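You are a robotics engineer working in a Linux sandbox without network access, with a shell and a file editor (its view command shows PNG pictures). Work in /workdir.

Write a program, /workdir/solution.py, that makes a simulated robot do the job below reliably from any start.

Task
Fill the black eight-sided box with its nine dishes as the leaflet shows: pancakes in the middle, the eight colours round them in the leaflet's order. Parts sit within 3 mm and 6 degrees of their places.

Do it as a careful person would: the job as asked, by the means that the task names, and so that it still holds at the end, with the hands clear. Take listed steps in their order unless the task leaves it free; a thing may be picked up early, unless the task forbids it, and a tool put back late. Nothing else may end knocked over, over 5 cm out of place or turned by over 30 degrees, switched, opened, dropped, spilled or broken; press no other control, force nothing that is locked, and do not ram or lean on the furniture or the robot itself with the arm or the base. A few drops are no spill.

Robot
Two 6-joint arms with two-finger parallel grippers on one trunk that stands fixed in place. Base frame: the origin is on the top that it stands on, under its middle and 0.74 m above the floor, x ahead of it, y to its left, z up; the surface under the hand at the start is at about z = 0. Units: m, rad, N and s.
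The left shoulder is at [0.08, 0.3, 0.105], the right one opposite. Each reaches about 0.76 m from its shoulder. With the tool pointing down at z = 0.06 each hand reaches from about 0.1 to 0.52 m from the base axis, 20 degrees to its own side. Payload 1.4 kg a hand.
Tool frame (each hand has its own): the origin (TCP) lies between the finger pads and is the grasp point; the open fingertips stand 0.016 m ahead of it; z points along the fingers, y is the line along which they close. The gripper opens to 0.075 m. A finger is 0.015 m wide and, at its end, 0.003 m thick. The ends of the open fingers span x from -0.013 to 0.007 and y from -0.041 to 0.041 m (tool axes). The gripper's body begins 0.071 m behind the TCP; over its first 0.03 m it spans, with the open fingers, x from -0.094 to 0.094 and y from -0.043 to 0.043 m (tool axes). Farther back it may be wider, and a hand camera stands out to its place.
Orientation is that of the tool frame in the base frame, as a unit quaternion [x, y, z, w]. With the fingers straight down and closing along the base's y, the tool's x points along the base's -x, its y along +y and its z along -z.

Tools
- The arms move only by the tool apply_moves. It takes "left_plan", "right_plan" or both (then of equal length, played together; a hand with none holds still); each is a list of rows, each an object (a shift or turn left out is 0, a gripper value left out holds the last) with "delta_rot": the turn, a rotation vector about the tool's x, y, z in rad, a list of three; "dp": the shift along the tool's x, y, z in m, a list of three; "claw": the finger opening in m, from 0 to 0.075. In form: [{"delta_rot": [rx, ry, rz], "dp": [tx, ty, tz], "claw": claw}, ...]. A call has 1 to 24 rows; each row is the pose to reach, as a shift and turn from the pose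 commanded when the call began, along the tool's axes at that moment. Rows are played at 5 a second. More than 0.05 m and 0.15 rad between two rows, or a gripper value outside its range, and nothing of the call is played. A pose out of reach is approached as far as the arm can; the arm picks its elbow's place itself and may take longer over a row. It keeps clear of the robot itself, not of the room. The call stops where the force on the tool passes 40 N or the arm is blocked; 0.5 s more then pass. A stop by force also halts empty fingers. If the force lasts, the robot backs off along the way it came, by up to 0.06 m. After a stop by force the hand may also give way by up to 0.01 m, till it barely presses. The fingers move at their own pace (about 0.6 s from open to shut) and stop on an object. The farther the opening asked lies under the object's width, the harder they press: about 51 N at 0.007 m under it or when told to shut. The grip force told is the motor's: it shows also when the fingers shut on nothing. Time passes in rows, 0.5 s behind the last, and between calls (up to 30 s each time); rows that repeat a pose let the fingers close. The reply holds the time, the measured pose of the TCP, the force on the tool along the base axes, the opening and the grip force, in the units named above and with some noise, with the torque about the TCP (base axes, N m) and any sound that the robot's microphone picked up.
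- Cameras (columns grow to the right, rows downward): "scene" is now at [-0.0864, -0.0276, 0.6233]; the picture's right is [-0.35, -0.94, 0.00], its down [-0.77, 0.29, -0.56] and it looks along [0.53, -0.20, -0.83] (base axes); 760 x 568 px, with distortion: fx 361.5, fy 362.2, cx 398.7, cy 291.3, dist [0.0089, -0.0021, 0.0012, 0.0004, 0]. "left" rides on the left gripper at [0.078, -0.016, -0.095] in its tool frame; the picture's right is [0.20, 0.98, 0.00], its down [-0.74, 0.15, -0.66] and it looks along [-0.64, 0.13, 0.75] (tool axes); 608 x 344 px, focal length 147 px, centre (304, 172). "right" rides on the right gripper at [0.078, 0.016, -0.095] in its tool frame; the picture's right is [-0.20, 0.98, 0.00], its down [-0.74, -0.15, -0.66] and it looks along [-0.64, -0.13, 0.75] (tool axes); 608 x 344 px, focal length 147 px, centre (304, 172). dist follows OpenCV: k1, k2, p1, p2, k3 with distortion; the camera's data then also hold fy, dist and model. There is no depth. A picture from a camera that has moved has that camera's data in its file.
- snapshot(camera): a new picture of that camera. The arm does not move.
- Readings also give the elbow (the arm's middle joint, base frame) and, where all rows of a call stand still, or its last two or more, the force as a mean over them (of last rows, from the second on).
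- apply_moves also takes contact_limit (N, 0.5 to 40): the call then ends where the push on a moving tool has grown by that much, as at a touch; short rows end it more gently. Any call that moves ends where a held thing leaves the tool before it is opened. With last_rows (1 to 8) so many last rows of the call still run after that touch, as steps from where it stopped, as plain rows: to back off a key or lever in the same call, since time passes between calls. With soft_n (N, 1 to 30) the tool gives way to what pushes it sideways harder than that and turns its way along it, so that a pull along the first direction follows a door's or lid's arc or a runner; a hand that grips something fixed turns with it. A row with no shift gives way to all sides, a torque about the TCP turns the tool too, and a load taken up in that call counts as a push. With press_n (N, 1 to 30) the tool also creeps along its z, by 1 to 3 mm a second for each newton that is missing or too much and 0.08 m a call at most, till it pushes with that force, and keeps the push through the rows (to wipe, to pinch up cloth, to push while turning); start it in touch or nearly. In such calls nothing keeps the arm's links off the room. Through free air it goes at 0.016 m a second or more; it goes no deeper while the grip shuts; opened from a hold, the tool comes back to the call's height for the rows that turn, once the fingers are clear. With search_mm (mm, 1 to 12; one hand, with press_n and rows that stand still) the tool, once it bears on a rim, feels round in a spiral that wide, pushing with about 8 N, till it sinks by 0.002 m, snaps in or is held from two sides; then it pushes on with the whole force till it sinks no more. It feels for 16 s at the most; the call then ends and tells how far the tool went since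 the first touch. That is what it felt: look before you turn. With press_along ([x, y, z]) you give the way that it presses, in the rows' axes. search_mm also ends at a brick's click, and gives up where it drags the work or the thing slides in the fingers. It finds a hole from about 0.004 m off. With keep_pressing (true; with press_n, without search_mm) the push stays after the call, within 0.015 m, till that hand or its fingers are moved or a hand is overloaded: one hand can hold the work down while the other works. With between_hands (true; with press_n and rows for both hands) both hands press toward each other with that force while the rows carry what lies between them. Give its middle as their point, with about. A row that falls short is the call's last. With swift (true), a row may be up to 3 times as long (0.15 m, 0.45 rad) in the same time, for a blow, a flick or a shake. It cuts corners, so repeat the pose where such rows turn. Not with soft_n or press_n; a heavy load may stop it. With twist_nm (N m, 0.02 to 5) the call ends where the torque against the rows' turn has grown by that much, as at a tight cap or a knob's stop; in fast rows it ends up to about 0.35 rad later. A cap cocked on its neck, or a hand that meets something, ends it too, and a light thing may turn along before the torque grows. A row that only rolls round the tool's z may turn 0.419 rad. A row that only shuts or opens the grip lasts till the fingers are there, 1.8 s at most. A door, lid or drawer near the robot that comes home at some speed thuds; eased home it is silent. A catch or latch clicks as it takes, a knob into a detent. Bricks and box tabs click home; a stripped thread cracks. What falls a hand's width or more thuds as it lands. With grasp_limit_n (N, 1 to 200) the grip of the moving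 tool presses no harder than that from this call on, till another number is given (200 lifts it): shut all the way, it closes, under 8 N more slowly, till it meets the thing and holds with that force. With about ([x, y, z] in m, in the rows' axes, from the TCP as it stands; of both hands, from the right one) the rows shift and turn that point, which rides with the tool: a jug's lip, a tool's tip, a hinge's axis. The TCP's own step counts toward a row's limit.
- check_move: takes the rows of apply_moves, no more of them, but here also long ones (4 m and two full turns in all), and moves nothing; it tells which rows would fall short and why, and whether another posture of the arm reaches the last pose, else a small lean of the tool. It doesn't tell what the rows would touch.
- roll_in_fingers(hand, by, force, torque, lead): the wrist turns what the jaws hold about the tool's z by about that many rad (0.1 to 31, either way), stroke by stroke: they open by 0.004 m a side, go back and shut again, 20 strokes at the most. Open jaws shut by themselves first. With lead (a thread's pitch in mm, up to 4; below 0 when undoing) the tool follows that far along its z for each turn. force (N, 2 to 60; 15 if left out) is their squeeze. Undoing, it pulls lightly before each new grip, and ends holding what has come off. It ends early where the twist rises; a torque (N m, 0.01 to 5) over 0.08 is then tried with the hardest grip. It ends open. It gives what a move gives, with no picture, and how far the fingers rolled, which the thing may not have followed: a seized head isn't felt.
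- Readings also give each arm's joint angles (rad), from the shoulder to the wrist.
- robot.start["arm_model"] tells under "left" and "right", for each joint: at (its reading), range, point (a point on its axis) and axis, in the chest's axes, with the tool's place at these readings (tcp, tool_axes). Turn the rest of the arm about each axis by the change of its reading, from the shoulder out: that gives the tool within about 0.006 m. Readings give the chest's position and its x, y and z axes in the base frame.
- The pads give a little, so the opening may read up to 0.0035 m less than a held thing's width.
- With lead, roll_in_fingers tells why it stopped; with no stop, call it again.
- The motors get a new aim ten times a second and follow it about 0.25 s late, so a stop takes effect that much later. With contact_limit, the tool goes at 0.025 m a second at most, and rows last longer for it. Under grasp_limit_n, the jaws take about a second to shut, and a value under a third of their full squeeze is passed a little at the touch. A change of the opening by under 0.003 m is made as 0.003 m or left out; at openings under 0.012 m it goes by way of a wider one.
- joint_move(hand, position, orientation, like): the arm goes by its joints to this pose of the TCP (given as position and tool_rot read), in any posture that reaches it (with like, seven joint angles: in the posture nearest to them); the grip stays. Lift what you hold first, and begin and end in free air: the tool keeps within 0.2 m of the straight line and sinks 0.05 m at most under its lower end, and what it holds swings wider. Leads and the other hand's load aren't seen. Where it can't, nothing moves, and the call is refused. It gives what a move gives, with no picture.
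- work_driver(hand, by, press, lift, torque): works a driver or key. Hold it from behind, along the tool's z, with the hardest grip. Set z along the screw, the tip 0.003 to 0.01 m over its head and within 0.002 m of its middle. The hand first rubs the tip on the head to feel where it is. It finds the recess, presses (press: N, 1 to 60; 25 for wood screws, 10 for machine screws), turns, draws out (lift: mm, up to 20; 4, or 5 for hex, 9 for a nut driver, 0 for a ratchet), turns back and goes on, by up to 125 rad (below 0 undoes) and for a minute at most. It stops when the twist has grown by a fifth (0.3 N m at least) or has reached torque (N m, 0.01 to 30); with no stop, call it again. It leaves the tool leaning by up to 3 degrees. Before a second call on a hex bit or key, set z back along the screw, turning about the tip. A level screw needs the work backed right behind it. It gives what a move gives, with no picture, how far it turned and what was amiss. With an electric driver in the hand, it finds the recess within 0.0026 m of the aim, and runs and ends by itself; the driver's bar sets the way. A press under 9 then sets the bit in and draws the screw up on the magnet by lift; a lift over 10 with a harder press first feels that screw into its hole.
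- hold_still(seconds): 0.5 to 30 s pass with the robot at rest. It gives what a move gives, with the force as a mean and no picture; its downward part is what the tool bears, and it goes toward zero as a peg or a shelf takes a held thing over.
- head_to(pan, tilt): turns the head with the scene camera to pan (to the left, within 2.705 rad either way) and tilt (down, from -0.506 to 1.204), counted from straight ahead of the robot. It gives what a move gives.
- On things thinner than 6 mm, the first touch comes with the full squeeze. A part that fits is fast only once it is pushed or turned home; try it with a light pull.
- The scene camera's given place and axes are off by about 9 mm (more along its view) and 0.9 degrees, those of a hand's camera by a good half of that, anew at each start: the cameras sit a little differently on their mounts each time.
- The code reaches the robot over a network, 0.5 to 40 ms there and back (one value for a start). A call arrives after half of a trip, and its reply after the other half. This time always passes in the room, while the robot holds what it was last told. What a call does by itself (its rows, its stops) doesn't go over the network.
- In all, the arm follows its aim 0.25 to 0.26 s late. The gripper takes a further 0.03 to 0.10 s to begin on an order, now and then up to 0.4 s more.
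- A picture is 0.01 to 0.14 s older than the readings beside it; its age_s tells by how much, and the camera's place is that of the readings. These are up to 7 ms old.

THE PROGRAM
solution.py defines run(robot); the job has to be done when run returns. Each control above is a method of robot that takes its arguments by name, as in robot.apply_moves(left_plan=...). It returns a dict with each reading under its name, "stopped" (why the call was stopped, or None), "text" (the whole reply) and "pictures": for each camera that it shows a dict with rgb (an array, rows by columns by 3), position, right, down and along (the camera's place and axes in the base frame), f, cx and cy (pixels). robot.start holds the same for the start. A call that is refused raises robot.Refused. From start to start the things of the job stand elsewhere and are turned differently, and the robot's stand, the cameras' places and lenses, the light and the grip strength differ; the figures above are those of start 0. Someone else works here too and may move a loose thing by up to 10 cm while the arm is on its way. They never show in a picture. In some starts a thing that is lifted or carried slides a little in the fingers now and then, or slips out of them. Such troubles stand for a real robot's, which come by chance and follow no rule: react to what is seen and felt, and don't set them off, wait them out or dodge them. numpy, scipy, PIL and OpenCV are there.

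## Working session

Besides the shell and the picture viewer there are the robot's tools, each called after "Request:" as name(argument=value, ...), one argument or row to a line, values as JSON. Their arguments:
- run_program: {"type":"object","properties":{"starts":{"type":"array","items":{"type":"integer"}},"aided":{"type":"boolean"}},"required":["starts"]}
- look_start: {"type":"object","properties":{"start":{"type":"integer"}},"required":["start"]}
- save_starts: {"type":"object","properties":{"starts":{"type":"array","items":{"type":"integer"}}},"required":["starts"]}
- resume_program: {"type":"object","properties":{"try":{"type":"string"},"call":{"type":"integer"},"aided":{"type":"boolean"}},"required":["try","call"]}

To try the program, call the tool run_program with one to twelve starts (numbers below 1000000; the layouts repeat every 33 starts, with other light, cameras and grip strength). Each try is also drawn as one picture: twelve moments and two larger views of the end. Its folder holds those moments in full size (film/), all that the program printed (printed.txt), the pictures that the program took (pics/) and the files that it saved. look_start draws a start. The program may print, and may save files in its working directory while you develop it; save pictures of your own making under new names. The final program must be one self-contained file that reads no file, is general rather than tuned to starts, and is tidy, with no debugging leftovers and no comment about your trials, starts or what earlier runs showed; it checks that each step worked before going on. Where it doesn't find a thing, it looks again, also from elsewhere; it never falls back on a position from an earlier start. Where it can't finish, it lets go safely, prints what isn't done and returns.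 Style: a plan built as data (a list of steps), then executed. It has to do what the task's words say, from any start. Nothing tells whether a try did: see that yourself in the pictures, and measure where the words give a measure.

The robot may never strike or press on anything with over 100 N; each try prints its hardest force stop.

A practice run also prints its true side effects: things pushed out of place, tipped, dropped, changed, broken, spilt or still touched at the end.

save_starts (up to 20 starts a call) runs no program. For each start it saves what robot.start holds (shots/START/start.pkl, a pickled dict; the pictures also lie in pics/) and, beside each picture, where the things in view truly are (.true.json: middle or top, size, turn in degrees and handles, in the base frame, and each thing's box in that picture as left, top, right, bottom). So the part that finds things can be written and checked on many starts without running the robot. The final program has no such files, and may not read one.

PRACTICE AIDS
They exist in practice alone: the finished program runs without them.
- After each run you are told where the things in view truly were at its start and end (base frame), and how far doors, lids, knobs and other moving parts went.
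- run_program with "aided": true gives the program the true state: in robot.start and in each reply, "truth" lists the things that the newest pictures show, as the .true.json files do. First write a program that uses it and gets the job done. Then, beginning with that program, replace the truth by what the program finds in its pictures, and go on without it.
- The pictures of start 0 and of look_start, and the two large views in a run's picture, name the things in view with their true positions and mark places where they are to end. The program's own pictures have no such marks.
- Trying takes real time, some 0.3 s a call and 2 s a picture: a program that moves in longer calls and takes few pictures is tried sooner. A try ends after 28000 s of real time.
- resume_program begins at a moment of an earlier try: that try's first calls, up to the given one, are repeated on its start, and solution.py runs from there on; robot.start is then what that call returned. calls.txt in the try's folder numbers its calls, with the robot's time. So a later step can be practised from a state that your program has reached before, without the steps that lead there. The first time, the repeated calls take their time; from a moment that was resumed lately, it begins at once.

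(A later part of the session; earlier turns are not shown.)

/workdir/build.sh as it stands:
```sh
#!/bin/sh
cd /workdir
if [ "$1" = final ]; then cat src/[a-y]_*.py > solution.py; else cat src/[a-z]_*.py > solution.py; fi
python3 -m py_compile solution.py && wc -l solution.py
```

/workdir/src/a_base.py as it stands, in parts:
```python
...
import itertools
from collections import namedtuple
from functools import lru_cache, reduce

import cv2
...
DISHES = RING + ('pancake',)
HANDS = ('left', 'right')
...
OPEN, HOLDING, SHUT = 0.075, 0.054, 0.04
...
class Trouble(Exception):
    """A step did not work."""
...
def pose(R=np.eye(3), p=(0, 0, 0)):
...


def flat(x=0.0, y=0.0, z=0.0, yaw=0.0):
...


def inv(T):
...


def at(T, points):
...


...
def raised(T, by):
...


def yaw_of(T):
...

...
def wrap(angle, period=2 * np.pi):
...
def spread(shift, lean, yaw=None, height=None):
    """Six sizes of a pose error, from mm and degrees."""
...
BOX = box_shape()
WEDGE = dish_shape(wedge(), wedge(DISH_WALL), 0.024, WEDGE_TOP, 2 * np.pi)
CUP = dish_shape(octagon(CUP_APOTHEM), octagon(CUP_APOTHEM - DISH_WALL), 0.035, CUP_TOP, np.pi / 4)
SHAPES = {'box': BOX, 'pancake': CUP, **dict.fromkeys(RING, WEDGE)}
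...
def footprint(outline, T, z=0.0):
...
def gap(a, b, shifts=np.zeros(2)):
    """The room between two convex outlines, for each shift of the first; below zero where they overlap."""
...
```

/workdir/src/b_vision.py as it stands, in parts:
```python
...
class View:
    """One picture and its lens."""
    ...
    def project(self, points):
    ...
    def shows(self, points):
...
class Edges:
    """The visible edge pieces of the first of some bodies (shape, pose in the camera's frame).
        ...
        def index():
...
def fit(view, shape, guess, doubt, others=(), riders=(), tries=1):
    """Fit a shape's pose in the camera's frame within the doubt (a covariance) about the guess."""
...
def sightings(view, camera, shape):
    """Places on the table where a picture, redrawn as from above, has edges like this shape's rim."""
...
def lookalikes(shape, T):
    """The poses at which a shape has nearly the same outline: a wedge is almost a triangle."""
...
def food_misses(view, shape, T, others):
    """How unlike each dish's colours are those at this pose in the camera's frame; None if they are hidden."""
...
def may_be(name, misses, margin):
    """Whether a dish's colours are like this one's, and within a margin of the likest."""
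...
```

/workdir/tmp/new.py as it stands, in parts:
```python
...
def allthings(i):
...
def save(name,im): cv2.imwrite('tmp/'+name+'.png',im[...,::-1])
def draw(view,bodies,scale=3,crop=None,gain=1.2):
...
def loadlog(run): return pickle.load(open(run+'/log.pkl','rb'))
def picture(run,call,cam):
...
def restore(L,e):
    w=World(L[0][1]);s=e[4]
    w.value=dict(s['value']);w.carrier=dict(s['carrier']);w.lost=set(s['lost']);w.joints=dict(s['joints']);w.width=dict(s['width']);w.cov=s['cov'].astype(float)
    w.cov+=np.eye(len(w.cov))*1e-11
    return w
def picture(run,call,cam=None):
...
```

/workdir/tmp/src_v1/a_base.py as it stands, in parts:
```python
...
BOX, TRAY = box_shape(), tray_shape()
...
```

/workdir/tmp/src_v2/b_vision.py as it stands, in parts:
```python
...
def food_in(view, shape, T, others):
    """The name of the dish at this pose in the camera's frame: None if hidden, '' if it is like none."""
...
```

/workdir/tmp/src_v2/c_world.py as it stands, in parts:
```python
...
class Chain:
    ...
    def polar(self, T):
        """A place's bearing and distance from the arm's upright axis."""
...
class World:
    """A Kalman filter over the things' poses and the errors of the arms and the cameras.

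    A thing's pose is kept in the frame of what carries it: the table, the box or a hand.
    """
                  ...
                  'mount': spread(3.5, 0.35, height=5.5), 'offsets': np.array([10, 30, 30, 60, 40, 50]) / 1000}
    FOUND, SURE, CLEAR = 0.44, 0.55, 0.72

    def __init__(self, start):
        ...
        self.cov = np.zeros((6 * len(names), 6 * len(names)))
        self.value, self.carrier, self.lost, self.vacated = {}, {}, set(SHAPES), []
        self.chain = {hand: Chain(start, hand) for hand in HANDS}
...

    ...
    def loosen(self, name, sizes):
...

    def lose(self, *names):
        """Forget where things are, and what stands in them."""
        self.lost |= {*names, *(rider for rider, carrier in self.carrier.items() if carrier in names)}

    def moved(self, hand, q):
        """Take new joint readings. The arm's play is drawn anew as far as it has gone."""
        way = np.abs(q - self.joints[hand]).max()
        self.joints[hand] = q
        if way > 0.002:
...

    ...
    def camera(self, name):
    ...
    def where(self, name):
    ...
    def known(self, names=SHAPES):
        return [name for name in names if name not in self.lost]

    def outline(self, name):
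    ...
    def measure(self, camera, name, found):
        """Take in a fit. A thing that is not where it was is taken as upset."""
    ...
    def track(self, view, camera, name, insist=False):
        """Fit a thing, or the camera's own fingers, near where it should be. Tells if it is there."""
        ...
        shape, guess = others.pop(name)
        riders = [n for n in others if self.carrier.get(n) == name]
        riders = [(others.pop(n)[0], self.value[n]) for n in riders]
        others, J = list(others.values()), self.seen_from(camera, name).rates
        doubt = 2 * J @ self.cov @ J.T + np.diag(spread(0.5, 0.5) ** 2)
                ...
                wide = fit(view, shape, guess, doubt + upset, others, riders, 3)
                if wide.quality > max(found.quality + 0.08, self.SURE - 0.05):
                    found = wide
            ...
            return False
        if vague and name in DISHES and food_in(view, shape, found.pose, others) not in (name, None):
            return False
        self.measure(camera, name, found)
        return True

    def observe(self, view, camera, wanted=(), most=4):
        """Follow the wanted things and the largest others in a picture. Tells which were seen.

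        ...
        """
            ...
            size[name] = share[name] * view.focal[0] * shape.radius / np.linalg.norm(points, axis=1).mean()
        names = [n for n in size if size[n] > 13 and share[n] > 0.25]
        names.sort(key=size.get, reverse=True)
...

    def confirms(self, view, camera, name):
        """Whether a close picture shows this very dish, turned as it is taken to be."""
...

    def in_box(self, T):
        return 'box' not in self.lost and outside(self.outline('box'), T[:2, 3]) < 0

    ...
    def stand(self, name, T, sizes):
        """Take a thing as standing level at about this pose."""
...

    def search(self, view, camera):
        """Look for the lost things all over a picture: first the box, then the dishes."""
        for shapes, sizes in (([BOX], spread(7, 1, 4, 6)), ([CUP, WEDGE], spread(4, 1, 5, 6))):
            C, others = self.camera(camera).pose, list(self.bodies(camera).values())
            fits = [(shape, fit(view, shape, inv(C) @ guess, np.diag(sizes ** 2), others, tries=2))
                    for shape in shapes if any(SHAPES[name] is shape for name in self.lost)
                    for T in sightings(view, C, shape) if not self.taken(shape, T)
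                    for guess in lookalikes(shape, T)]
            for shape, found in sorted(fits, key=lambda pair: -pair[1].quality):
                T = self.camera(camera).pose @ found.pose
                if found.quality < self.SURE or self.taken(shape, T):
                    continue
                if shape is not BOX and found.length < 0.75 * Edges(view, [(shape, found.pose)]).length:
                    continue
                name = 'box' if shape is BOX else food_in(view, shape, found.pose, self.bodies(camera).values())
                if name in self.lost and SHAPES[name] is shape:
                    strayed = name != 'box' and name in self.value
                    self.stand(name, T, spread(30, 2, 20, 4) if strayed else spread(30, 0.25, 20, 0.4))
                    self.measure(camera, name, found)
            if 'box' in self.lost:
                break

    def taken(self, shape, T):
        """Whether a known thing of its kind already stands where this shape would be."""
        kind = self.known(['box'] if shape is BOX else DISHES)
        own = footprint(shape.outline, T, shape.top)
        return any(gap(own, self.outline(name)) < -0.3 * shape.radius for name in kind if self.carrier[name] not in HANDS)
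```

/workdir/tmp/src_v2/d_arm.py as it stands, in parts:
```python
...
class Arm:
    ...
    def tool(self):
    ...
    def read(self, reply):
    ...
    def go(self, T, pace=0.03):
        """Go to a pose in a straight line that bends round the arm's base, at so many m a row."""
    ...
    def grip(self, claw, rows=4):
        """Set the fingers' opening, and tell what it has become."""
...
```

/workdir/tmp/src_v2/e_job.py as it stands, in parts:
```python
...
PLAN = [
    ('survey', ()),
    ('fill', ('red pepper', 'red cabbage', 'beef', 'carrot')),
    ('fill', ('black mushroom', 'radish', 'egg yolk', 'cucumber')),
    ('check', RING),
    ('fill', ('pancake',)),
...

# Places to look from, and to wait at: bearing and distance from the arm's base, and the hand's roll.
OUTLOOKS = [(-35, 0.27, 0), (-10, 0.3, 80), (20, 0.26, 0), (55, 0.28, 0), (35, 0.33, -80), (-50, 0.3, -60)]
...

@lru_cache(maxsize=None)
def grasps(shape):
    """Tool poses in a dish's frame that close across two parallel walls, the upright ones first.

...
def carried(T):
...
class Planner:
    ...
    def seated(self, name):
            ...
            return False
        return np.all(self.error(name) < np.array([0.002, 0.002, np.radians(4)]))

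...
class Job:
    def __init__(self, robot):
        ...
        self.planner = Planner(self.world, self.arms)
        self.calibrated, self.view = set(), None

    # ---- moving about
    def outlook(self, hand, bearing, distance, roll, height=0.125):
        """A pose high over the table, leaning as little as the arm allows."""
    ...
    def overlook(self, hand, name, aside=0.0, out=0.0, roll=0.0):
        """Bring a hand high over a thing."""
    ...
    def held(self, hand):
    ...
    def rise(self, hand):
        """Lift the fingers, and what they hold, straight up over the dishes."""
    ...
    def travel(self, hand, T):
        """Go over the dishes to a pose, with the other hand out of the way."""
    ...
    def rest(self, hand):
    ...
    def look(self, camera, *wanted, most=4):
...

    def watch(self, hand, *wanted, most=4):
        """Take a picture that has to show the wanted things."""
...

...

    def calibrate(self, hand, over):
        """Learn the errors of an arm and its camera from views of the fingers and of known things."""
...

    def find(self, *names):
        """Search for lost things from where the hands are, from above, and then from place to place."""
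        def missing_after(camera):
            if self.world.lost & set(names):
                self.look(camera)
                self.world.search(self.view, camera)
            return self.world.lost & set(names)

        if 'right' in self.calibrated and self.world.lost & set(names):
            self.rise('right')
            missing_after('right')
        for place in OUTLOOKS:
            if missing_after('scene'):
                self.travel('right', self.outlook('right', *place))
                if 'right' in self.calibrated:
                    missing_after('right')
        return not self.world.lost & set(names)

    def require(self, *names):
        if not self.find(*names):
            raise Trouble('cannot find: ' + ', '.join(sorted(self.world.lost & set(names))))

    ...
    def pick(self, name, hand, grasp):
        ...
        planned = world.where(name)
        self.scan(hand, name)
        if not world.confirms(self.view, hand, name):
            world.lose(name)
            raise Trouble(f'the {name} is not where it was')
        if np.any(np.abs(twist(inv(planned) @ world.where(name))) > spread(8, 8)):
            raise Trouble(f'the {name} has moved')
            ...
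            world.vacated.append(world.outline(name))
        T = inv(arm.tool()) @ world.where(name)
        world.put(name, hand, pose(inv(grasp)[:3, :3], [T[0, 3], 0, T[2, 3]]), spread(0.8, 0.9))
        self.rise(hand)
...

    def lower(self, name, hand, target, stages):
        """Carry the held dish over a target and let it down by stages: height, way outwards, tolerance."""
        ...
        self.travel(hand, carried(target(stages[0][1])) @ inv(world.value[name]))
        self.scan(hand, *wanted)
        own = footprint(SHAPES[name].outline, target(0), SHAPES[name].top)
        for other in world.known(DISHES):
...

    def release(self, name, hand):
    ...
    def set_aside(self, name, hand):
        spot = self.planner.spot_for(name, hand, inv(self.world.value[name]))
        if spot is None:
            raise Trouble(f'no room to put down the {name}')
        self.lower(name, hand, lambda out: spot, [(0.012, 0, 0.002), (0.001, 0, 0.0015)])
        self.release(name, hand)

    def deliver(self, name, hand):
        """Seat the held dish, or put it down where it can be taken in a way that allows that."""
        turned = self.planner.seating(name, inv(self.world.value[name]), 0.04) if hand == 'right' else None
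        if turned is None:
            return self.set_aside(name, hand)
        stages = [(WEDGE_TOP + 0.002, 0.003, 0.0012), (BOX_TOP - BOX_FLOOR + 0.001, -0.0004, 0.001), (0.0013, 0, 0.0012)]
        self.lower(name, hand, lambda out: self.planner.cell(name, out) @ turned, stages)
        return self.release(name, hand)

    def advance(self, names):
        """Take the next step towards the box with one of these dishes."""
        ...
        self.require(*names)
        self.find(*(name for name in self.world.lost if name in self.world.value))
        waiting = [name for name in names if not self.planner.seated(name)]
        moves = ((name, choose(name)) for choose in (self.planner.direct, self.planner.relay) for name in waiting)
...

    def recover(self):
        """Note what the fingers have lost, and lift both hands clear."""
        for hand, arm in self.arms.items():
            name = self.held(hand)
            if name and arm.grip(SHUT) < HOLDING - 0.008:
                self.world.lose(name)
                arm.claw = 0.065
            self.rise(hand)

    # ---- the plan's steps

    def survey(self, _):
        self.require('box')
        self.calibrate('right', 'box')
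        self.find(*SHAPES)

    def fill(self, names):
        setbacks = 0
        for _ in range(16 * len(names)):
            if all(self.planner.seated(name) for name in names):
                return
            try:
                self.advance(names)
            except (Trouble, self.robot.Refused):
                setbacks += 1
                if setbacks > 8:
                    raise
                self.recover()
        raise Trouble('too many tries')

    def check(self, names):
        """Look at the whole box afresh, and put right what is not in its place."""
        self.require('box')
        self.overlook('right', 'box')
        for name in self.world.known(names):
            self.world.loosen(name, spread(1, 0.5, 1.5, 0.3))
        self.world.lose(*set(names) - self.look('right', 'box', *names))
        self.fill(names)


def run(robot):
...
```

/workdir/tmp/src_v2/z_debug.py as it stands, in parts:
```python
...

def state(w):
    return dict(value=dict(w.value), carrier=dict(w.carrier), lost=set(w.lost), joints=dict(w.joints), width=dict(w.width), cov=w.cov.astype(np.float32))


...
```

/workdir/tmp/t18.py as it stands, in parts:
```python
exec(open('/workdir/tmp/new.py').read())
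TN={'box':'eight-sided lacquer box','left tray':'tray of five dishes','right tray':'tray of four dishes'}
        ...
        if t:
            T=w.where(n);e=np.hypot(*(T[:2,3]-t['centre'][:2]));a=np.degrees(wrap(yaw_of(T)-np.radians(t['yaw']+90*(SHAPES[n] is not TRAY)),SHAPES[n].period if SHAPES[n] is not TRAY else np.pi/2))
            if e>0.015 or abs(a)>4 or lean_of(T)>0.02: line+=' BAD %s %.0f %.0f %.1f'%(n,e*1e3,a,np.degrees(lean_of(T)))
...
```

```bash
cd /workdir && cat > tmp/ed.py <<'E'
def sub(f,a,b,n=1):
    s=open(f).read(); assert s.count(a)>=1,(f,a); assert n==0 or s.count(a)==n,(f,a,s.count(a)); open(f,'w').write(s.replace(a,b))
def between(f,a,b,new):
    s=open(f).read(); i=s.index(a); j=s.index(b,i) if b else len(s); open(f,'w').write(s[:i]+new+s[j:])
A,B,C,D,E,Z=['/workdir/src/'+n+'.py' for n in 'a_base b_vision c_world d_arm e_job z_debug'.split()]
E
python3 - <<'EOF'
exec(open('/workdir/tmp/ed.py').read())
sub(C,"self.value, self.carrier, self.lost, self.vacated = {}, {}, set(SHAPES), []","self.value, self.carrier, self.misses, self.lost, self.vacated = {}, {}, {}, set(SHAPES), []")
between(C,"    def lose(","    def moved(",'''    def lose(self, *names):
        """Take things as gone from where they were."""
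        for name in set(names) - self.lost:
            if self.carrier[name] in HANDS:
                self.stand(name, self.where(name), spread(30, 20))
            self.lost.add(name)

''')
sub(C,"return [name for name in names if name not in self.lost]","return [name for name in names if name not in self.lost and self.carrier[name] not in self.lost]\n\n    def riders(self, name):\n        return [rider for rider, carrier in self.carrier.items() if carrier == name and rider not in self.lost]")
sub(C,'''        riders = [n for n in others if self.carrier.get(n) == name]
        riders = [(others.pop(n)[0], self.value[n]) for n in riders]
''','''        riders = [(others.pop(rider)[0], self.value[rider]) for rider in self.riders(name)]
''')
sub(C,'''        if vague and name in DISHES and food_in(view, shape, found.pose, others) not in (name, None):
            return False
''','''        misses = food_misses(view, shape, found.pose, others) if vague and name in DISHES else None
        if misses and not may_be(name, misses, 0.2):
            return False
''')
between(C,"        names = [n for n in size if size[n] > 13","    def in_box(",'''        names = [n for n in size if share[n] > (0.25 if n in DISHES else 0.1) and size[n] > (13 if n in DISHES else 8)]
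        names.sort(key=size.get, reverse=True)
        names = [n for i, n in enumerate(names) if i < most or n in wanted]
        seen = {name for name in names if self.track(view, camera, name, name in wanted and share[name] > 0.25)}
        if len(seen.intersection(self.riders('box'))) >= 2:
            seen.add('box')
        for name in names:
            plain = camera in HANDS and share[name] > (0.85 if name in DISHES else 0.6) and size[name] > 22
            if plain and name not in seen and name in self.known() and self.carrier[name] not in HANDS:
                if name not in wanted and self.track(view, camera, name, True):
                    seen.add(name)
                else:
                    self.lose(name)
        return seen.intersection(self.known())

    def review(self, view, camera, names):
        """Lose those standing dishes whose food, over the last pictures, is more like another's."""
        bodies = self.bodies(camera)
        for name in self.known(DISHES):
            if name in names and self.carrier[name] not in HANDS:
                misses = food_misses(view, *bodies[name], [body for n, body in bodies.items() if n != name])
                if misses:
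                    self.misses[name] = {food: (miss + self.misses[name][food]) / 2 for food, miss in misses.items()}
                if not may_be(name, self.misses[name], 0.08):
                    self.lose(name)

    def faces_right(self, view, camera, name):
        """Whether a close picture shows a dish turned as it is taken to be."""
        others = self.bodies(camera)
        shape, guess = others.pop(name)
        doubt = np.diag(spread(2, 1, 4, 1) ** 2)
        fits = [fit(view, shape, T, doubt, list(others.values()), tries=2) for T in lookalikes(shape, guess)]
        return np.argmax([found.quality for found in fits]) == 0

''')
between(C,"    def search(",None,'''    def search(self, view, camera):
        """Look for the lost things all over a picture: first the box, then the dishes."""
        if 'box' in self.lost:
            self.search_box(view, camera)
        if self.lost and 'box' not in self.lost:
            self.search_dishes(view, camera)

    def search_box(self, view, camera):
        C, others = self.camera(camera).pose, list(self.bodies(camera).values())
        guesses = sightings(view, C, BOX)
        if 'box' in self.value:
            last = self.where('box')
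            guesses = [last] + [flat(*T[:3, 3], yaw_of(last) + wrap(yaw_of(T) - yaw_of(last), BOX.period)) for T in guesses]
        riders = [(SHAPES[rider], self.value[rider]) for rider in self.riders('box')]
        fits = [fit(view, BOX, inv(C) @ T, np.diag(spread(7, 1, 4, 6) ** 2), others, riders, 2) for T in guesses]
        for found in sorted(fits, key=lambda found: found.quality)[-1:]:
            if found.quality > self.SURE:
                self.stand('box', C @ found.pose, spread(30, 0.25, 20, 0.4))
                self.measure(camera, 'box', found)

    def search_dishes(self, view, camera):
        C, others, fits = self.camera(camera).pose, list(self.bodies(camera).values()), []
        for shape in (CUP, WEDGE):
            lost = [name for name in DISHES if name in self.lost and SHAPES[name] is shape]
            guesses = [self.where(name) for name in lost if name in self.value]
            guesses += [T for place in (sightings(view, C, shape) if lost else ()) for T in lookalikes(shape, place)]
            fits += [(shape, fit(view, shape, inv(C) @ T, np.diag(spread(4, 1, 5, 6) ** 2), others, tries=2))
                     for T in guesses if not self.taken(shape, T)]
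        for shape, found in sorted(fits, key=lambda pair: -pair[1].quality):
            T = self.camera(camera).pose @ found.pose
            if found.quality < self.SURE or self.taken(shape, T):
                continue
            misses = food_misses(view, shape, found.pose, self.bodies(camera).values())
            if misses and self.lost and found.length > 0.75 * Edges(view, [(shape, found.pose)]).length:
                name = min(self.lost, key=misses.get)
                if may_be(name, misses, 0.08):
                    self.stand(name, T, spread(30, 2, 20, 4) if name in self.value else spread(30, 0.25, 20, 0.4))
                    self.misses[name] = misses
                    self.measure(camera, name, found)

    def taken(self, shape, T):
        """Whether a known dish already stands where one of this shape would be."""
        own = footprint(shape.outline, T, shape.top)
        standing = [name for name in self.known(DISHES) if self.carrier[name] not in HANDS]
        return any(gap(own, self.outline(name)) < -0.3 * shape.radius for name in standing)

''')
sub(Z,"def state(w):\n    return dict(","def state(w):\n    return dict(misses=dict(w.misses), vacated=list(w.vacated), ")
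s=open('/workdir/tmp/new.py').read().replace("w.value=dict(s['value']);","w.misses=dict(s.get('misses',{n:dict.fromkeys(DISHES,0.1) for n in DISHES}));w.vacated=s.get('vacated',[]);w.value=dict(s['value']);");open('/workdir/tmp/new.py','w').write(s)
s=open('/workdir/tmp/t18.py').read().replace("90*(SHAPES[n] is not TRAY)","90").replace(" if SHAPES[n] is not TRAY else np.pi/2","");open('/workdir/tmp/t18.py','w').write(s)
EOF
export OMP_NUM_THREADS=1; (python3 tmp/t18.py 0 > tmp/o0.txt & python3 tmp/t18.py 1 > tmp/o1.txt; wait); sort -n tmp/o0.txt tmp/o1.txt | sed 's/black //;s/red //g;s/egg //' | tr -d "'"
```

```text
 0 5.0s lost [beef, cabbage, pepper] 
 1 3.8s lost [pancake, carrot, beef, cabbage, pepper] 
 2 4.1s lost [carrot, beef, cabbage, pepper] 
 3 4.2s lost [beef, cabbage, pepper]  BAD yolk 15 0 0.1 BAD radish 15 0 0.1 BAD mushroom 15 0 0.2
 4 3.7s lost [carrot, beef, cabbage, pepper] 
 5 4.0s lost [carrot, beef, cabbage, pepper] 
 6 4.2s lost [beef, cabbage, pepper]  BAD carrot 19 -1 0.1
 7 3.8s lost [carrot, beef, cabbage, pepper] 
 8 4.4s lost [carrot, beef, cabbage, radish, pepper] 
 9 3.9s lost [carrot, beef, cabbage, pepper]  BAD box 20 -0 0.2 BAD pancake 19 -0 0.1 BAD cucumber 18 -1 0.1 BAD yolk 17 -0 0.1 BAD radish 18 -0 0.1 BAD mushroom 18 -0 0.1
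10 3.8s lost [carrot, beef, cabbage, pepper]  BAD box 15 0 0.1
11 3.9s lost [beef, cabbage, pepper] 
12 3.7s lost [carrot, beef, cabbage, pepper]  BAD box 16 -0 0.2
13 3.7s lost [carrot, beef, cabbage, radish, pepper] 
14 3.7s lost [carrot, beef, cabbage, pepper] 
15 3.3s lost [carrot, beef, cabbage, pepper] 
16 3.7s lost [carrot, beef, cabbage, pepper] 
17 4.0s lost [carrot, beef, cabbage, pepper]  BAD pancake 16 0 0.0 BAD cucumber 15 0 0.1 BAD yolk 16 -0 0.0 BAD radish 15 0 0.1 BAD mushroom 16 -0 0.1
18 3.6s lost [carrot, beef, cabbage, pepper] 
19 4.2s lost [beef, cabbage, pepper] 
20 4.1s lost [carrot, beef, cabbage, pepper] 
21 4.3s lost [carrot, beef, pepper] 
22 3.8s lost [carrot, beef, cabbage, pepper] 
23 3.5s lost [beef, cabbage, pepper] 
24 4.0s lost [beef, cabbage, pepper] 
25 3.6s lost [carrot, beef, pepper]  BAD pancake 22 2 0.0 BAD yolk 21 1 0.0 BAD radish 17 2 0.1 BAD mushroom 16 2 0.0
26 3.6s lost [carrot, beef, cabbage, pepper]  BAD box 21 -0 0.2 BAD pancake 20 0 0.0 BAD cucumber 19 -0 0.1 BAD yolk 20 -0 0.0 BAD radish 20 0 0.1 BAD mushroom 19 -0 0.1
27 3.8s lost [carrot, beef, cabbage, pepper] 
28 3.6s lost [carrot, beef, cabbage, pepper] 
29 3.7s lost [carrot, beef, cabbage, pepper] 
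30 3.8s lost [carrot, beef, cabbage, pepper] 
31 3.8s lost [beef, cabbage]  BAD pepper 18 -2 0.0
32 3.8s lost [carrot, beef, cabbage, pepper] 
33 4.0s lost [beef, cabbage, pepper] 
34 3.9s lost [carrot, beef, cabbage, pepper] 
35 3.6s lost [carrot, beef, cabbage, pepper] 
```

```bash
cd /workdir && export OMP_NUM_THREADS=1; cat > tmp/t30.py <<'E'
exec(open('/workdir/tmp/new.py').read())
ims=[]
for i,n in ((8,'radish'),(13,'radish'),(1,'pancake')):
    s=pickle.load(open(f'shots/{i}/start.pkl','rb'));d=allthings(i);w=World(s);v=View(s['pictures']['scene']);w.search(v,'scene')
    C=w.camera('scene').pose;t=d[n];T=flat(*t['centre'][:2],0.005,np.radians(t['yaw']+90));sh=SHAPES[n]
    P=sightings(v,C,sh);print(i,'nearest sighting',[(k,round(np.linalg.norm(p[:2,3]-T[:2,3])*1e3)) for k,p in enumerate(P) if np.linalg.norm(p[:2,3]-T[:2,3])<0.04])
    O=list(w.bodies('scene').values())
    f=fit(v,sh,inv(C)@T,np.diag(spread(10,1,5,6)**2),O,tries=3);print(' q %.2f len %.0f of %.0f'%(f.quality,f.length,Edges(v,[(sh,f.pose)]).length),food_misses(v,sh,f.pose,O) and round(food_misses(v,sh,f.pose,O)[n],2))
    u=v.project(f.pose[:3,3]).astype(int)
    ims.append(draw(v,[(sh,f.pose)],5,(u[0]-40,u[1]-45,u[0]+40,u[1]+35),1.0))
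save('a',np.hstack(ims))
E
python3 tmp/t30.py
```

```text
8 nearest sighting [(5, 13)]
 q 0.55 len 167 of 166 0.15
13 nearest sighting [(5, 3), (11, 18)]
 q 0.54 len 161 of 161 0.03
1 nearest sighting [(0, 3)]
 q 0.54 len 142 of 142 0.07
```

View /workdir/tmp/a.png

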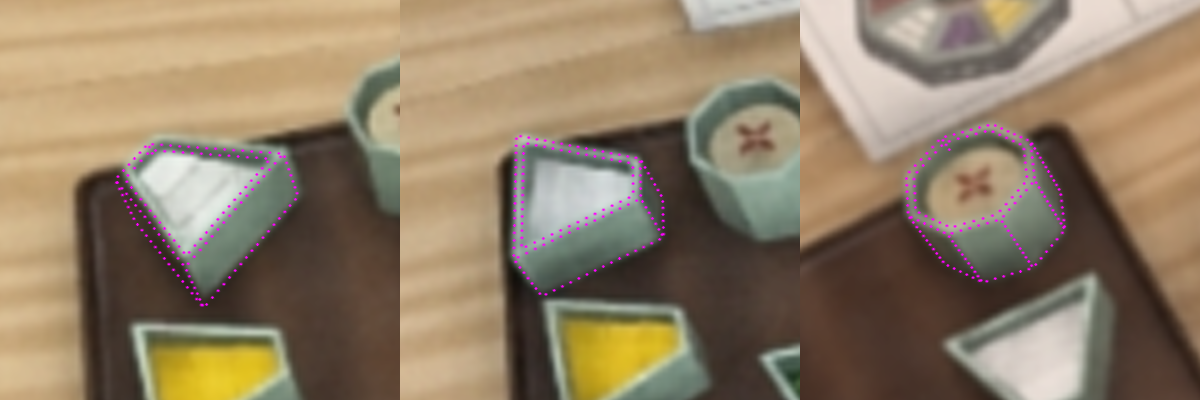

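```bash
cd /workdir && export OMP_NUM_THREADS=1; cat > tmp/t31.py <<'E'
# search statistics: true and false finds by quality; each dish is hidden from the model in turn (all at once)
exec(open('/workdir/tmp/new.py').read())
out=[];plain=World.measure
for run in sys.argv[2:]:
    L=loadlog(run);S=[e for e in L if e[0]=='state'];seen={e[1]:e for e in L if e[0]=='seen'}
    rng=np.random.default_rng(0);sc=[e for e in S if e[2]=='scene'][1:];hd=[e for e in S if e[2]!='scene' and e[1]>12]
    for e in sc[::max(1,len(sc)//5)]+hd[::len(hd)//22]:
        w=restore(L,e);v=View(picture(run,e[1]))
        if 'box' in w.lost: continue
        w.observe(v,e[2],e[3])
        if 'box' in w.lost: continue
        T=seen[e[1]][4];off=w.where('box')[:2,3]-T['box']['centre'][:2] if 'box' in T else np.zeros(2)
        for n in DISHES:
            if w.carrier.get(n) not in HANDS: w.lost.add(n);w.value.pop(n,None)
        w.SURE=0.40;found={}
        def measure(self,camera,name,f): found[name]=f.quality;plain(self,camera,name,f)
        World.measure=measure;w.search(v,e[2]);World.measure=plain
        for n,q in found.items():
            P=w.where(n);t=T.get(n);ok=t is not None and np.hypot(*(P[:2,3]-off-t['centre'][:2]))<0.018
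            yaw=ok and abs(wrap(yaw_of(P)-np.radians(t['yaw']+90),SHAPES[n].period))<0.15
            out.append((run,e[1],e[2],n,q,ok,yaw,w.misses[n][n],w.carrier[n],tuple((P[:2,3]*1e3).round())))
pickle.dump(out,open('tmp/s%s.pkl'%sys.argv[1],'wb'))
E
(timeout 560 python3 tmp/t31.py 0 runs/008_start0 runs/008_start8 runs/008_start13 & timeout 560 python3 tmp/t31.py 1 runs/008_start1 runs/008_start3 runs/008_start21; wait); cat > tmp/t32.py <<'E'
import pickle,numpy as np
o=sum((pickle.load(open('/workdir/tmp/s%d.pkl'%i,'rb')) for i in (0,1)),[])
good=[x for x in o if x[6]];print(len(good),np.histogram([x[4] for x in good],[.4,.45,.5,.55,.6,.7,1])[0])
for x in sorted(o,key=lambda x:-x[4]):
    if not x[6]: print(x[0][5:],*x[1:4],'q %.2f'%x[4],x[5],'miss %.2f'%x[7],x[8],[int(k) for k in x[9]])
E
python3 tmp/t32.py | head -50
```

```text
674 [ 44  45  52  52 119 362]
008_start1 146 right radish q 0.85 True miss 0.01 table [327, 15]
008_start1 314 right black mushroom q 0.83 True miss 0.03 box [353, -129]
008_start21 130 right beef q 0.80 True miss 0.04 box [326, -185]
008_start3 255 right red pepper q 0.76 True miss 0.01 box [248, -146]
008_start3 238 right red cabbage q 0.61 True miss 0.05 box [173, -212]
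008_start8 48 right red cabbage q 0.60 True miss 0.04 table [259, -347]
008_start13 726 right red cabbage q 0.60 True miss 0.07 box [225, -166]
008_start3 398 right radish q 0.60 True miss 0.01 box [192, -162]
008_start1 489 right radish q 0.58 True miss 0.04 box [257, -125]
008_start1 489 right cucumber q 0.55 True miss 0.04 box [348, -215]
008_start13 798 right radish q 0.53 True miss 0.05 box [250, -127]
008_start13 726 right radish q 0.52 True miss 0.05 box [249, -129]
008_start8 22 right radish q 0.51 False miss 0.16 table [244, -315]
008_start13 726 right egg yolk q 0.50 True miss 0.04 box [238, -216]
008_start21 645 right radish q 0.49 False miss 0.06 table [473, -209]
008_start1 455 scene red cabbage q 0.49 True miss 0.18 box [233, -171]
008_start1 41 right carrot q 0.49 True miss 0.02 table [419, -393]
008_start1 422 right carrot q 0.48 False miss 0.31 box [286, -112]
008_start8 18 right radish q 0.48 False miss 0.11 table [498, -385]
008_start13 828 scene red cabbage q 0.47 True miss 0.21 box [226, -169]
008_start8 54 right pancake q 0.47 False miss 0.28 table [121, -340]
008_start8 66 right pancake q 0.47 False miss 0.29 table [121, -339]
008_start13 761 scene red cabbage q 0.47 True miss 0.21 box [226, -169]
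008_start21 568 right radish q 0.47 False miss 0.07 table [473, -256]
008_start21 585 scene red cabbage q 0.46 True miss 0.25 box [276, -119]
008_start21 550 scene red cabbage q 0.46 True miss 0.24 box [276, -119]
008_start13 894 scene red cabbage q 0.46 True miss 0.22 box [226, -169]
008_start1 15 right radish q 0.46 False miss 0.18 table [463, -402]
008_start21 232 right radish q 0.45 False miss 0.09 table [475, -345]
008_start21 620 scene radish q 0.45 False miss 0.34 box [283, -116]
008_start1 465 scene red cabbage q 0.45 True miss 0.20 box [233, -171]
008_start3 436 right beef q 0.45 False miss 0.21 table [523, -165]
008_start0 117 right radish q 0.45 False miss 0.06 table [423, -250]
008_start1 127 right radish q 0.45 False miss 0.28 table [223, -475]
008_start13 15 right radish q 0.44 False miss 0.07 table [470, -339]
008_start21 107 right radish q 0.44 False miss 0.07 table [478, -212]
008_start13 299 scene red pepper q 0.44 True miss 0.07 box [294, -110]
008_start3 341 right beef q 0.44 False miss 0.22 table [525, -165]
008_start0 236 right carrot q 0.44 True miss 0.03 box [347, -208]
008_start3 455 right beef q 0.44 False miss 0.24 table [523, -165]
008_start3 360 right beef q 0.44 False miss 0.24 table [523, -165]
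008_start3 417 right beef q 0.44 False miss 0.23 table [523, -166]
008_start3 398 right beef q 0.43 False miss 0.25 table [523, -165]
008_start3 379 right beef q 0.43 False miss 0.23 table [523, -165]
008_start0 25 right radish q 0.43 False miss 0.06 table [420, -264]
008_start3 474 right beef q 0.43 False miss 0.24 table [524, -165]
008_start13 147 right radish q 0.43 False miss 0.07 table [489, -198]
008_start13 195 right red pepper q 0.43 False miss 0.04 box [334, -244]
008_start0 263 right carrot q 0.43 True miss 0.04 box [346, -206]
```

```bash
cd /workdir && export OMP_NUM_THREADS=1; cat > tmp/t33.py <<'E'
exec(open('/workdir/tmp/new.py').read())
ims=[]
for run,c,n in (('008_start1',146,'radish'),('008_start1',314,'black mushroom'),('008_start21',130,'beef'),('008_start3',255,'red pepper'),('008_start3',238,'red cabbage'),('008_start8',48,'red cabbage')):
    run='runs/'+run;L=loadlog(run);e=next(e for e in L if e[0]=='state' and e[1]==c);T=next(e for e in L if e[0]=='seen' and e[1]==c)[4]
    w=restore(L,e);v=View(picture(run,c));w.observe(v,e[2],e[3]);old=w.where(n)
    for k in DISHES:
        if w.carrier.get(k) not in HANDS: w.lost.add(k);w.value.pop(k,None)
    w.SURE=0.4;w.search(v,e[2]);P=w.where(n)
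    print(c,n,'true',T[n]['yaw']+90,'old %.0f new %.0f'%(np.degrees(yaw_of(old)),np.degrees(yaw_of(P))))
    B=w.bodies(e[2]);ims.append(draw(v,[B[n]],1,None,1.1))
save('a',np.vstack([np.hstack(ims[k:k+2]) for k in range(0,len(ims),2)]))
E
python3 tmp/t33.py
```

```text
146 radish true -5.0 old -5 new -116
314 black mushroom true 46.0 old 45 new 158
130 beef true 265.0 old -95 new 154
255 red pepper true 90.0 old 90 new -158
238 red cabbage true 180.0 old 180 new 67
48 red cabbage true -7.0 old -7 new -121
```

View /workdir/tmp/a.png

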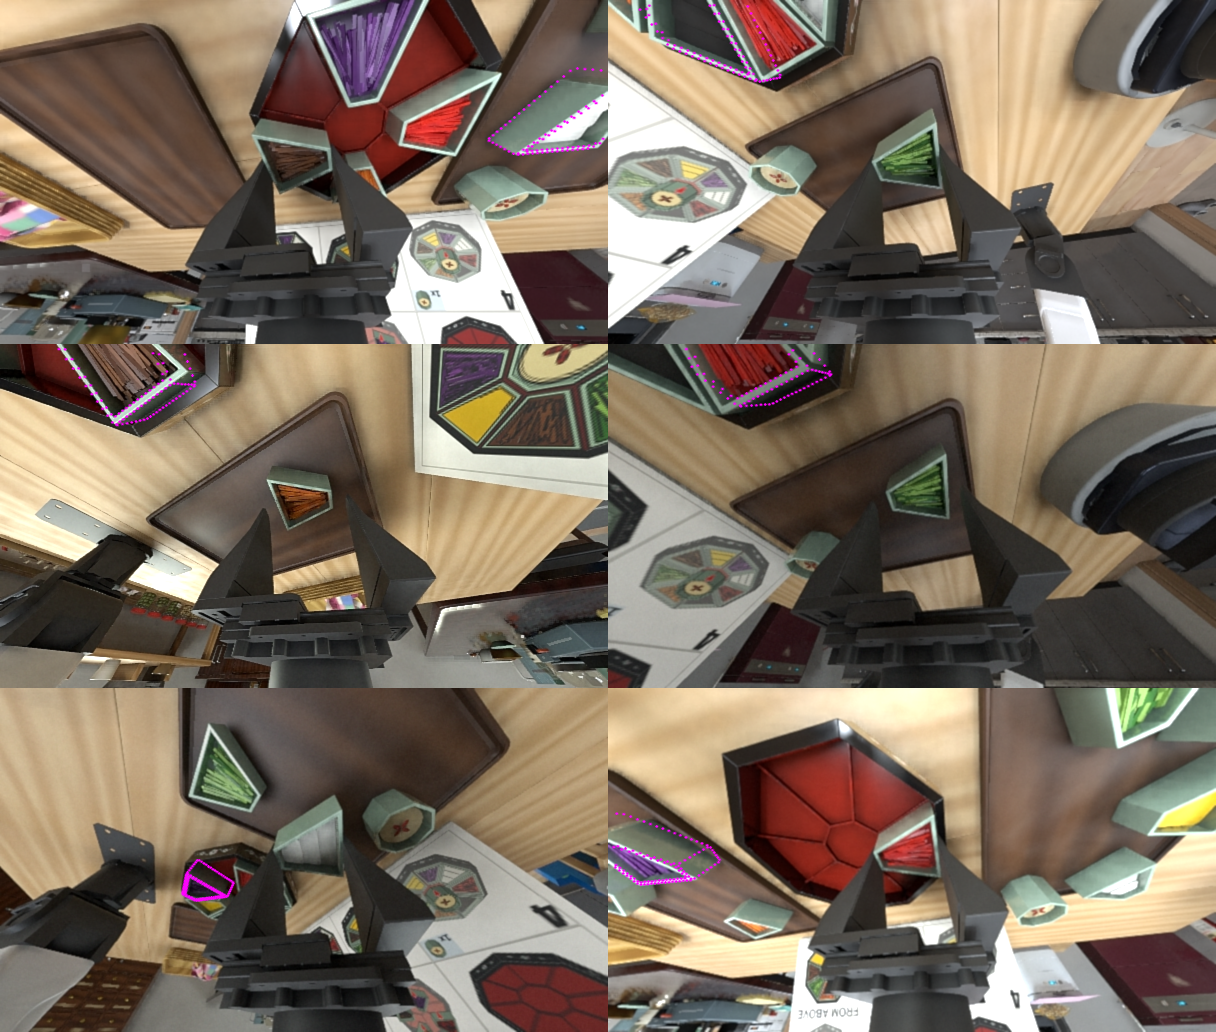

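```bash
cd /workdir && python3 - <<'EOF'
exec(open('/workdir/tmp/ed.py').read())
sub(C,"FOUND, SURE, CLEAR = 0.44, 0.55, 0.72","FOUND, SURE, CLEAR = 0.44, 0.53, 0.72")
sub(C,"self.SURE - 0.05","self.SURE - 0.03")
sub(C,"if found.quality < self.SURE or self.taken(shape, T):","if found.quality < self.SURE or self.taken(shape, T) or not view.shows(at(found.pose, shape.rim)).all():")
sub(A,"from collections import namedtuple\n","from collections import namedtuple\nfrom contextlib import suppress\n")
between(E,"# Places to look from","\n\n@lru_cache",'''SETBACKS = 12

# Places to look from, and to wait at: bearing and distance from the arm's base, and the hand's roll.
OUTLOOKS = [('right', -35, 0.27, 0), ('right', -10, 0.3, 75), ('right', 20, 0.26, 0), ('right', 55, 0.28, 0),
            ('right', 35, 0.31, -75), ('right', -50, 0.3, -60), ('left', -35, 0.33, 0), ('left', -45, 0.25, 60)]
REST = {'left': (10, 0.3, 0), 'right': (-25, 0.28, 0)}
''')
sub(E,"]\n\nSETBACKS","]\nSETBACKS")
sub(E,"np.array([0.002, 0.002, np.radians(4)])","np.array([0.0022, 0.002, np.radians(4)])")
sub(E,"        self.calibrated, self.view = set(), None\n","        self.calibrated, self.view, self.origin = set(), None, None\n        self.random = np.random.default_rng(0)\n")
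between(E,"    def watch(","    def calibrate(",'''    def watch(self, hand, *wanted):
        """Take a picture that has to show the wanted things."""
        self.insist(wanted, self.look(hand, *wanted))

    def insist(self, wanted, seen):
        unseen = set(wanted) - seen
        if unseen:
            self.world.lose(*(name for name in unseen if self.world.carrier[name] not in HANDS))
            raise Trouble('lost sight of: ' + ', '.join(sorted(unseen)))

    def scan(self, camera, *wanted):
        """Look at all that a picture shows, and search it for what is lost. Tells what was seen."""
        seen = self.look(camera, *wanted, most=len(SHAPES))
        if camera in HANDS:
            self.world.review(self.view, camera, seen)
        lost = set(self.world.lost)
        self.world.search(self.view, camera)
        return (seen - lost) | (lost - self.world.lost)

''')
between(E,"    def find(","    def require(",'''    def find(self, *names):
        """Search for lost things from where the hands are, from above, and then from place to place."""
        def missing():
            return self.world.lost.intersection(names)

        for hand in reversed(HANDS):
            if missing() and hand in self.calibrated:
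                self.rise(hand)
                self.scan(hand)
        for hand, *place in OUTLOOKS:
            if missing():
                self.scan('scene')
            if missing() and hand not in self.calibrated and self.world.known():
                self.calibrate(hand, min(self.world.known(), key=lambda n: self.arms[hand].chain.polar(self.world.where(n))[1]))
            if missing():
                self.travel(hand, self.outlook(hand, *place + self.random.uniform(-1, 1, 3) * [8, 0.02, 20]))
                if hand in self.calibrated:
                    self.scan(hand)
        return not missing()

''')
sub(E,'''        self.scan(hand, name)
        if not world.confirms(self.view, hand, name):
            world.lose(name)
            raise Trouble(f'the {name} is not where it was')
''','''        self.insist([name], self.scan(hand, name))
        if not world.faces_right(self.view, hand, name):
            world.lose(name)
            raise Trouble(f'the {name} faces another way')
''')
sub(E,"        T = inv(arm.tool()) @ world.where(name)\n","        self.origin = world.where(name)\n        T = inv(arm.tool()) @ self.origin\n")
sub(E,"        self.scan(hand, *wanted)\n","        self.insist(wanted, self.scan(hand, *wanted))\n")
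sub(E,'''        if spot is None:
            raise Trouble(f'no room to put down the {name}')
        self.lower(name, hand, lambda out: spot, [(0.012, 0, 0.002), (0.001, 0, 0.0015)])
        self.release(name, hand)
''','''        if spot is None:
            return self.put_back(name, hand)
        self.lower(name, hand, lambda out: spot, [(0.012, 0, 0.002), (0.001, 0, 0.0015)])
        return self.release(name, hand)

    def put_back(self, name, hand):
        """Let the held dish down where it was taken, till it stands or the arm stops."""
        grasp = inv(self.world.value[name])
        self.travel(hand, carried(self.origin) @ grasp)
        with suppress(Trouble):
            self.arms[hand].go(raised(self.origin, 0.002) @ grasp, 0.005)
        self.release(name, hand)
''')
sub(E,"        self.find(*(name for name in self.world.lost if name in self.world.value))\n","")
between(E,"    def recover(",None,'''    def recover(self):
        """Note what the fingers have lost, put back what they hold out of sight, and lift both hands clear."""
        for hand, arm in self.arms.items():
            name = self.held(hand)
            if name and arm.grip(SHUT) < HOLDING - 0.008:
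                self.world.lose(name)
                arm.claw = 0.065
            self.rise(hand)
            if self.held(hand) and name not in self.look(hand, name):
                self.put_back(name, hand)

    # ---- the plan's steps

    def survey(self, names):
        self.require('box')
        self.calibrate('right', 'box')
        self.find(*names)

    def fill(self, names):
        for _ in range(12 * len(names)):
            if all(self.planner.seated(name) for name in names):
                return
            self.advance(names)
        raise Trouble('the dishes do not stay in their places')

    def check(self, names):
        """Look at the whole box afresh, from more sides if need be, and put right what is not in its place."""
        self.require('box')
        for name in self.world.known(names):
            self.world.loosen(name, spread(1, 0.5, 1.5, 0.3))
        unseen = set(names)
        for roll in (0, 70, -70):
            if unseen:
                self.overlook('right', 'box', roll=roll)
                unseen -= self.scan('right', 'box', *self.world.known(names))
        self.world.lose(*unseen)
        self.fill(names)

    def perform(self, step, names):
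        """Carry out a step of the plan, and take it up again after each setback."""
        for setbacks in itertools.count():
            try:
                if setbacks:
                    self.recover()
                return getattr(self, step)(names)
            except (Trouble, self.robot.Refused):
                if setbacks == SETBACKS:
                    raise

    def withdraw(self):
        """Put down what is still held, and take the hands clear."""
        for hand in HANDS:
            with suppress(Trouble, self.robot.Refused):
                if self.held(hand):
                    self.put_back(self.held(hand), hand)
            with suppress(Trouble, self.robot.Refused):
                self.rest(hand)


def run(robot):
    job = Job(robot)
    try:
        for step, names in PLAN:
            job.perform(step, names)
    except (Trouble, robot.Refused) as trouble:
        undone = [name for name in DISHES if not job.planner.seated(name)]
        print(f"Gave up: {trouble}. Not seen in place: {', '.join(undone) or 'none'}.")
    job.withdraw()
''')
sub(E,"    ('survey', ()),","    ('survey', DISHES),")
EOF
grep -n "self.scan\|self.watch" src/e_job.py; ./build.sh
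```

```text
253:                self.scan(hand)
256:                self.scan('scene')
262:                    self.scan(hand)
279:            self.watch(hand, *wanted)
290:        self.insist([name], self.scan(hand, name))
315:        self.watch(hand, name)
322:        self.insist(wanted, self.scan(hand, *wanted))
342:        self.watch(hand, name)
381:            self.scan('right')
419:                unseen -= self.scan('right', 'box', *self.world.known(names))
1564 solution.py
```

```bash
cd /workdir && python3 - <<'EOF'
exec(open('/workdir/tmp/ed.py').read())
sub(E,'''take the hands clear."""
        for hand in HANDS:''','''take the hands clear."""
        for hand in sorted(self.calibrated):''')
EOF
./build.sh
```

```text
1564 solution.py
```

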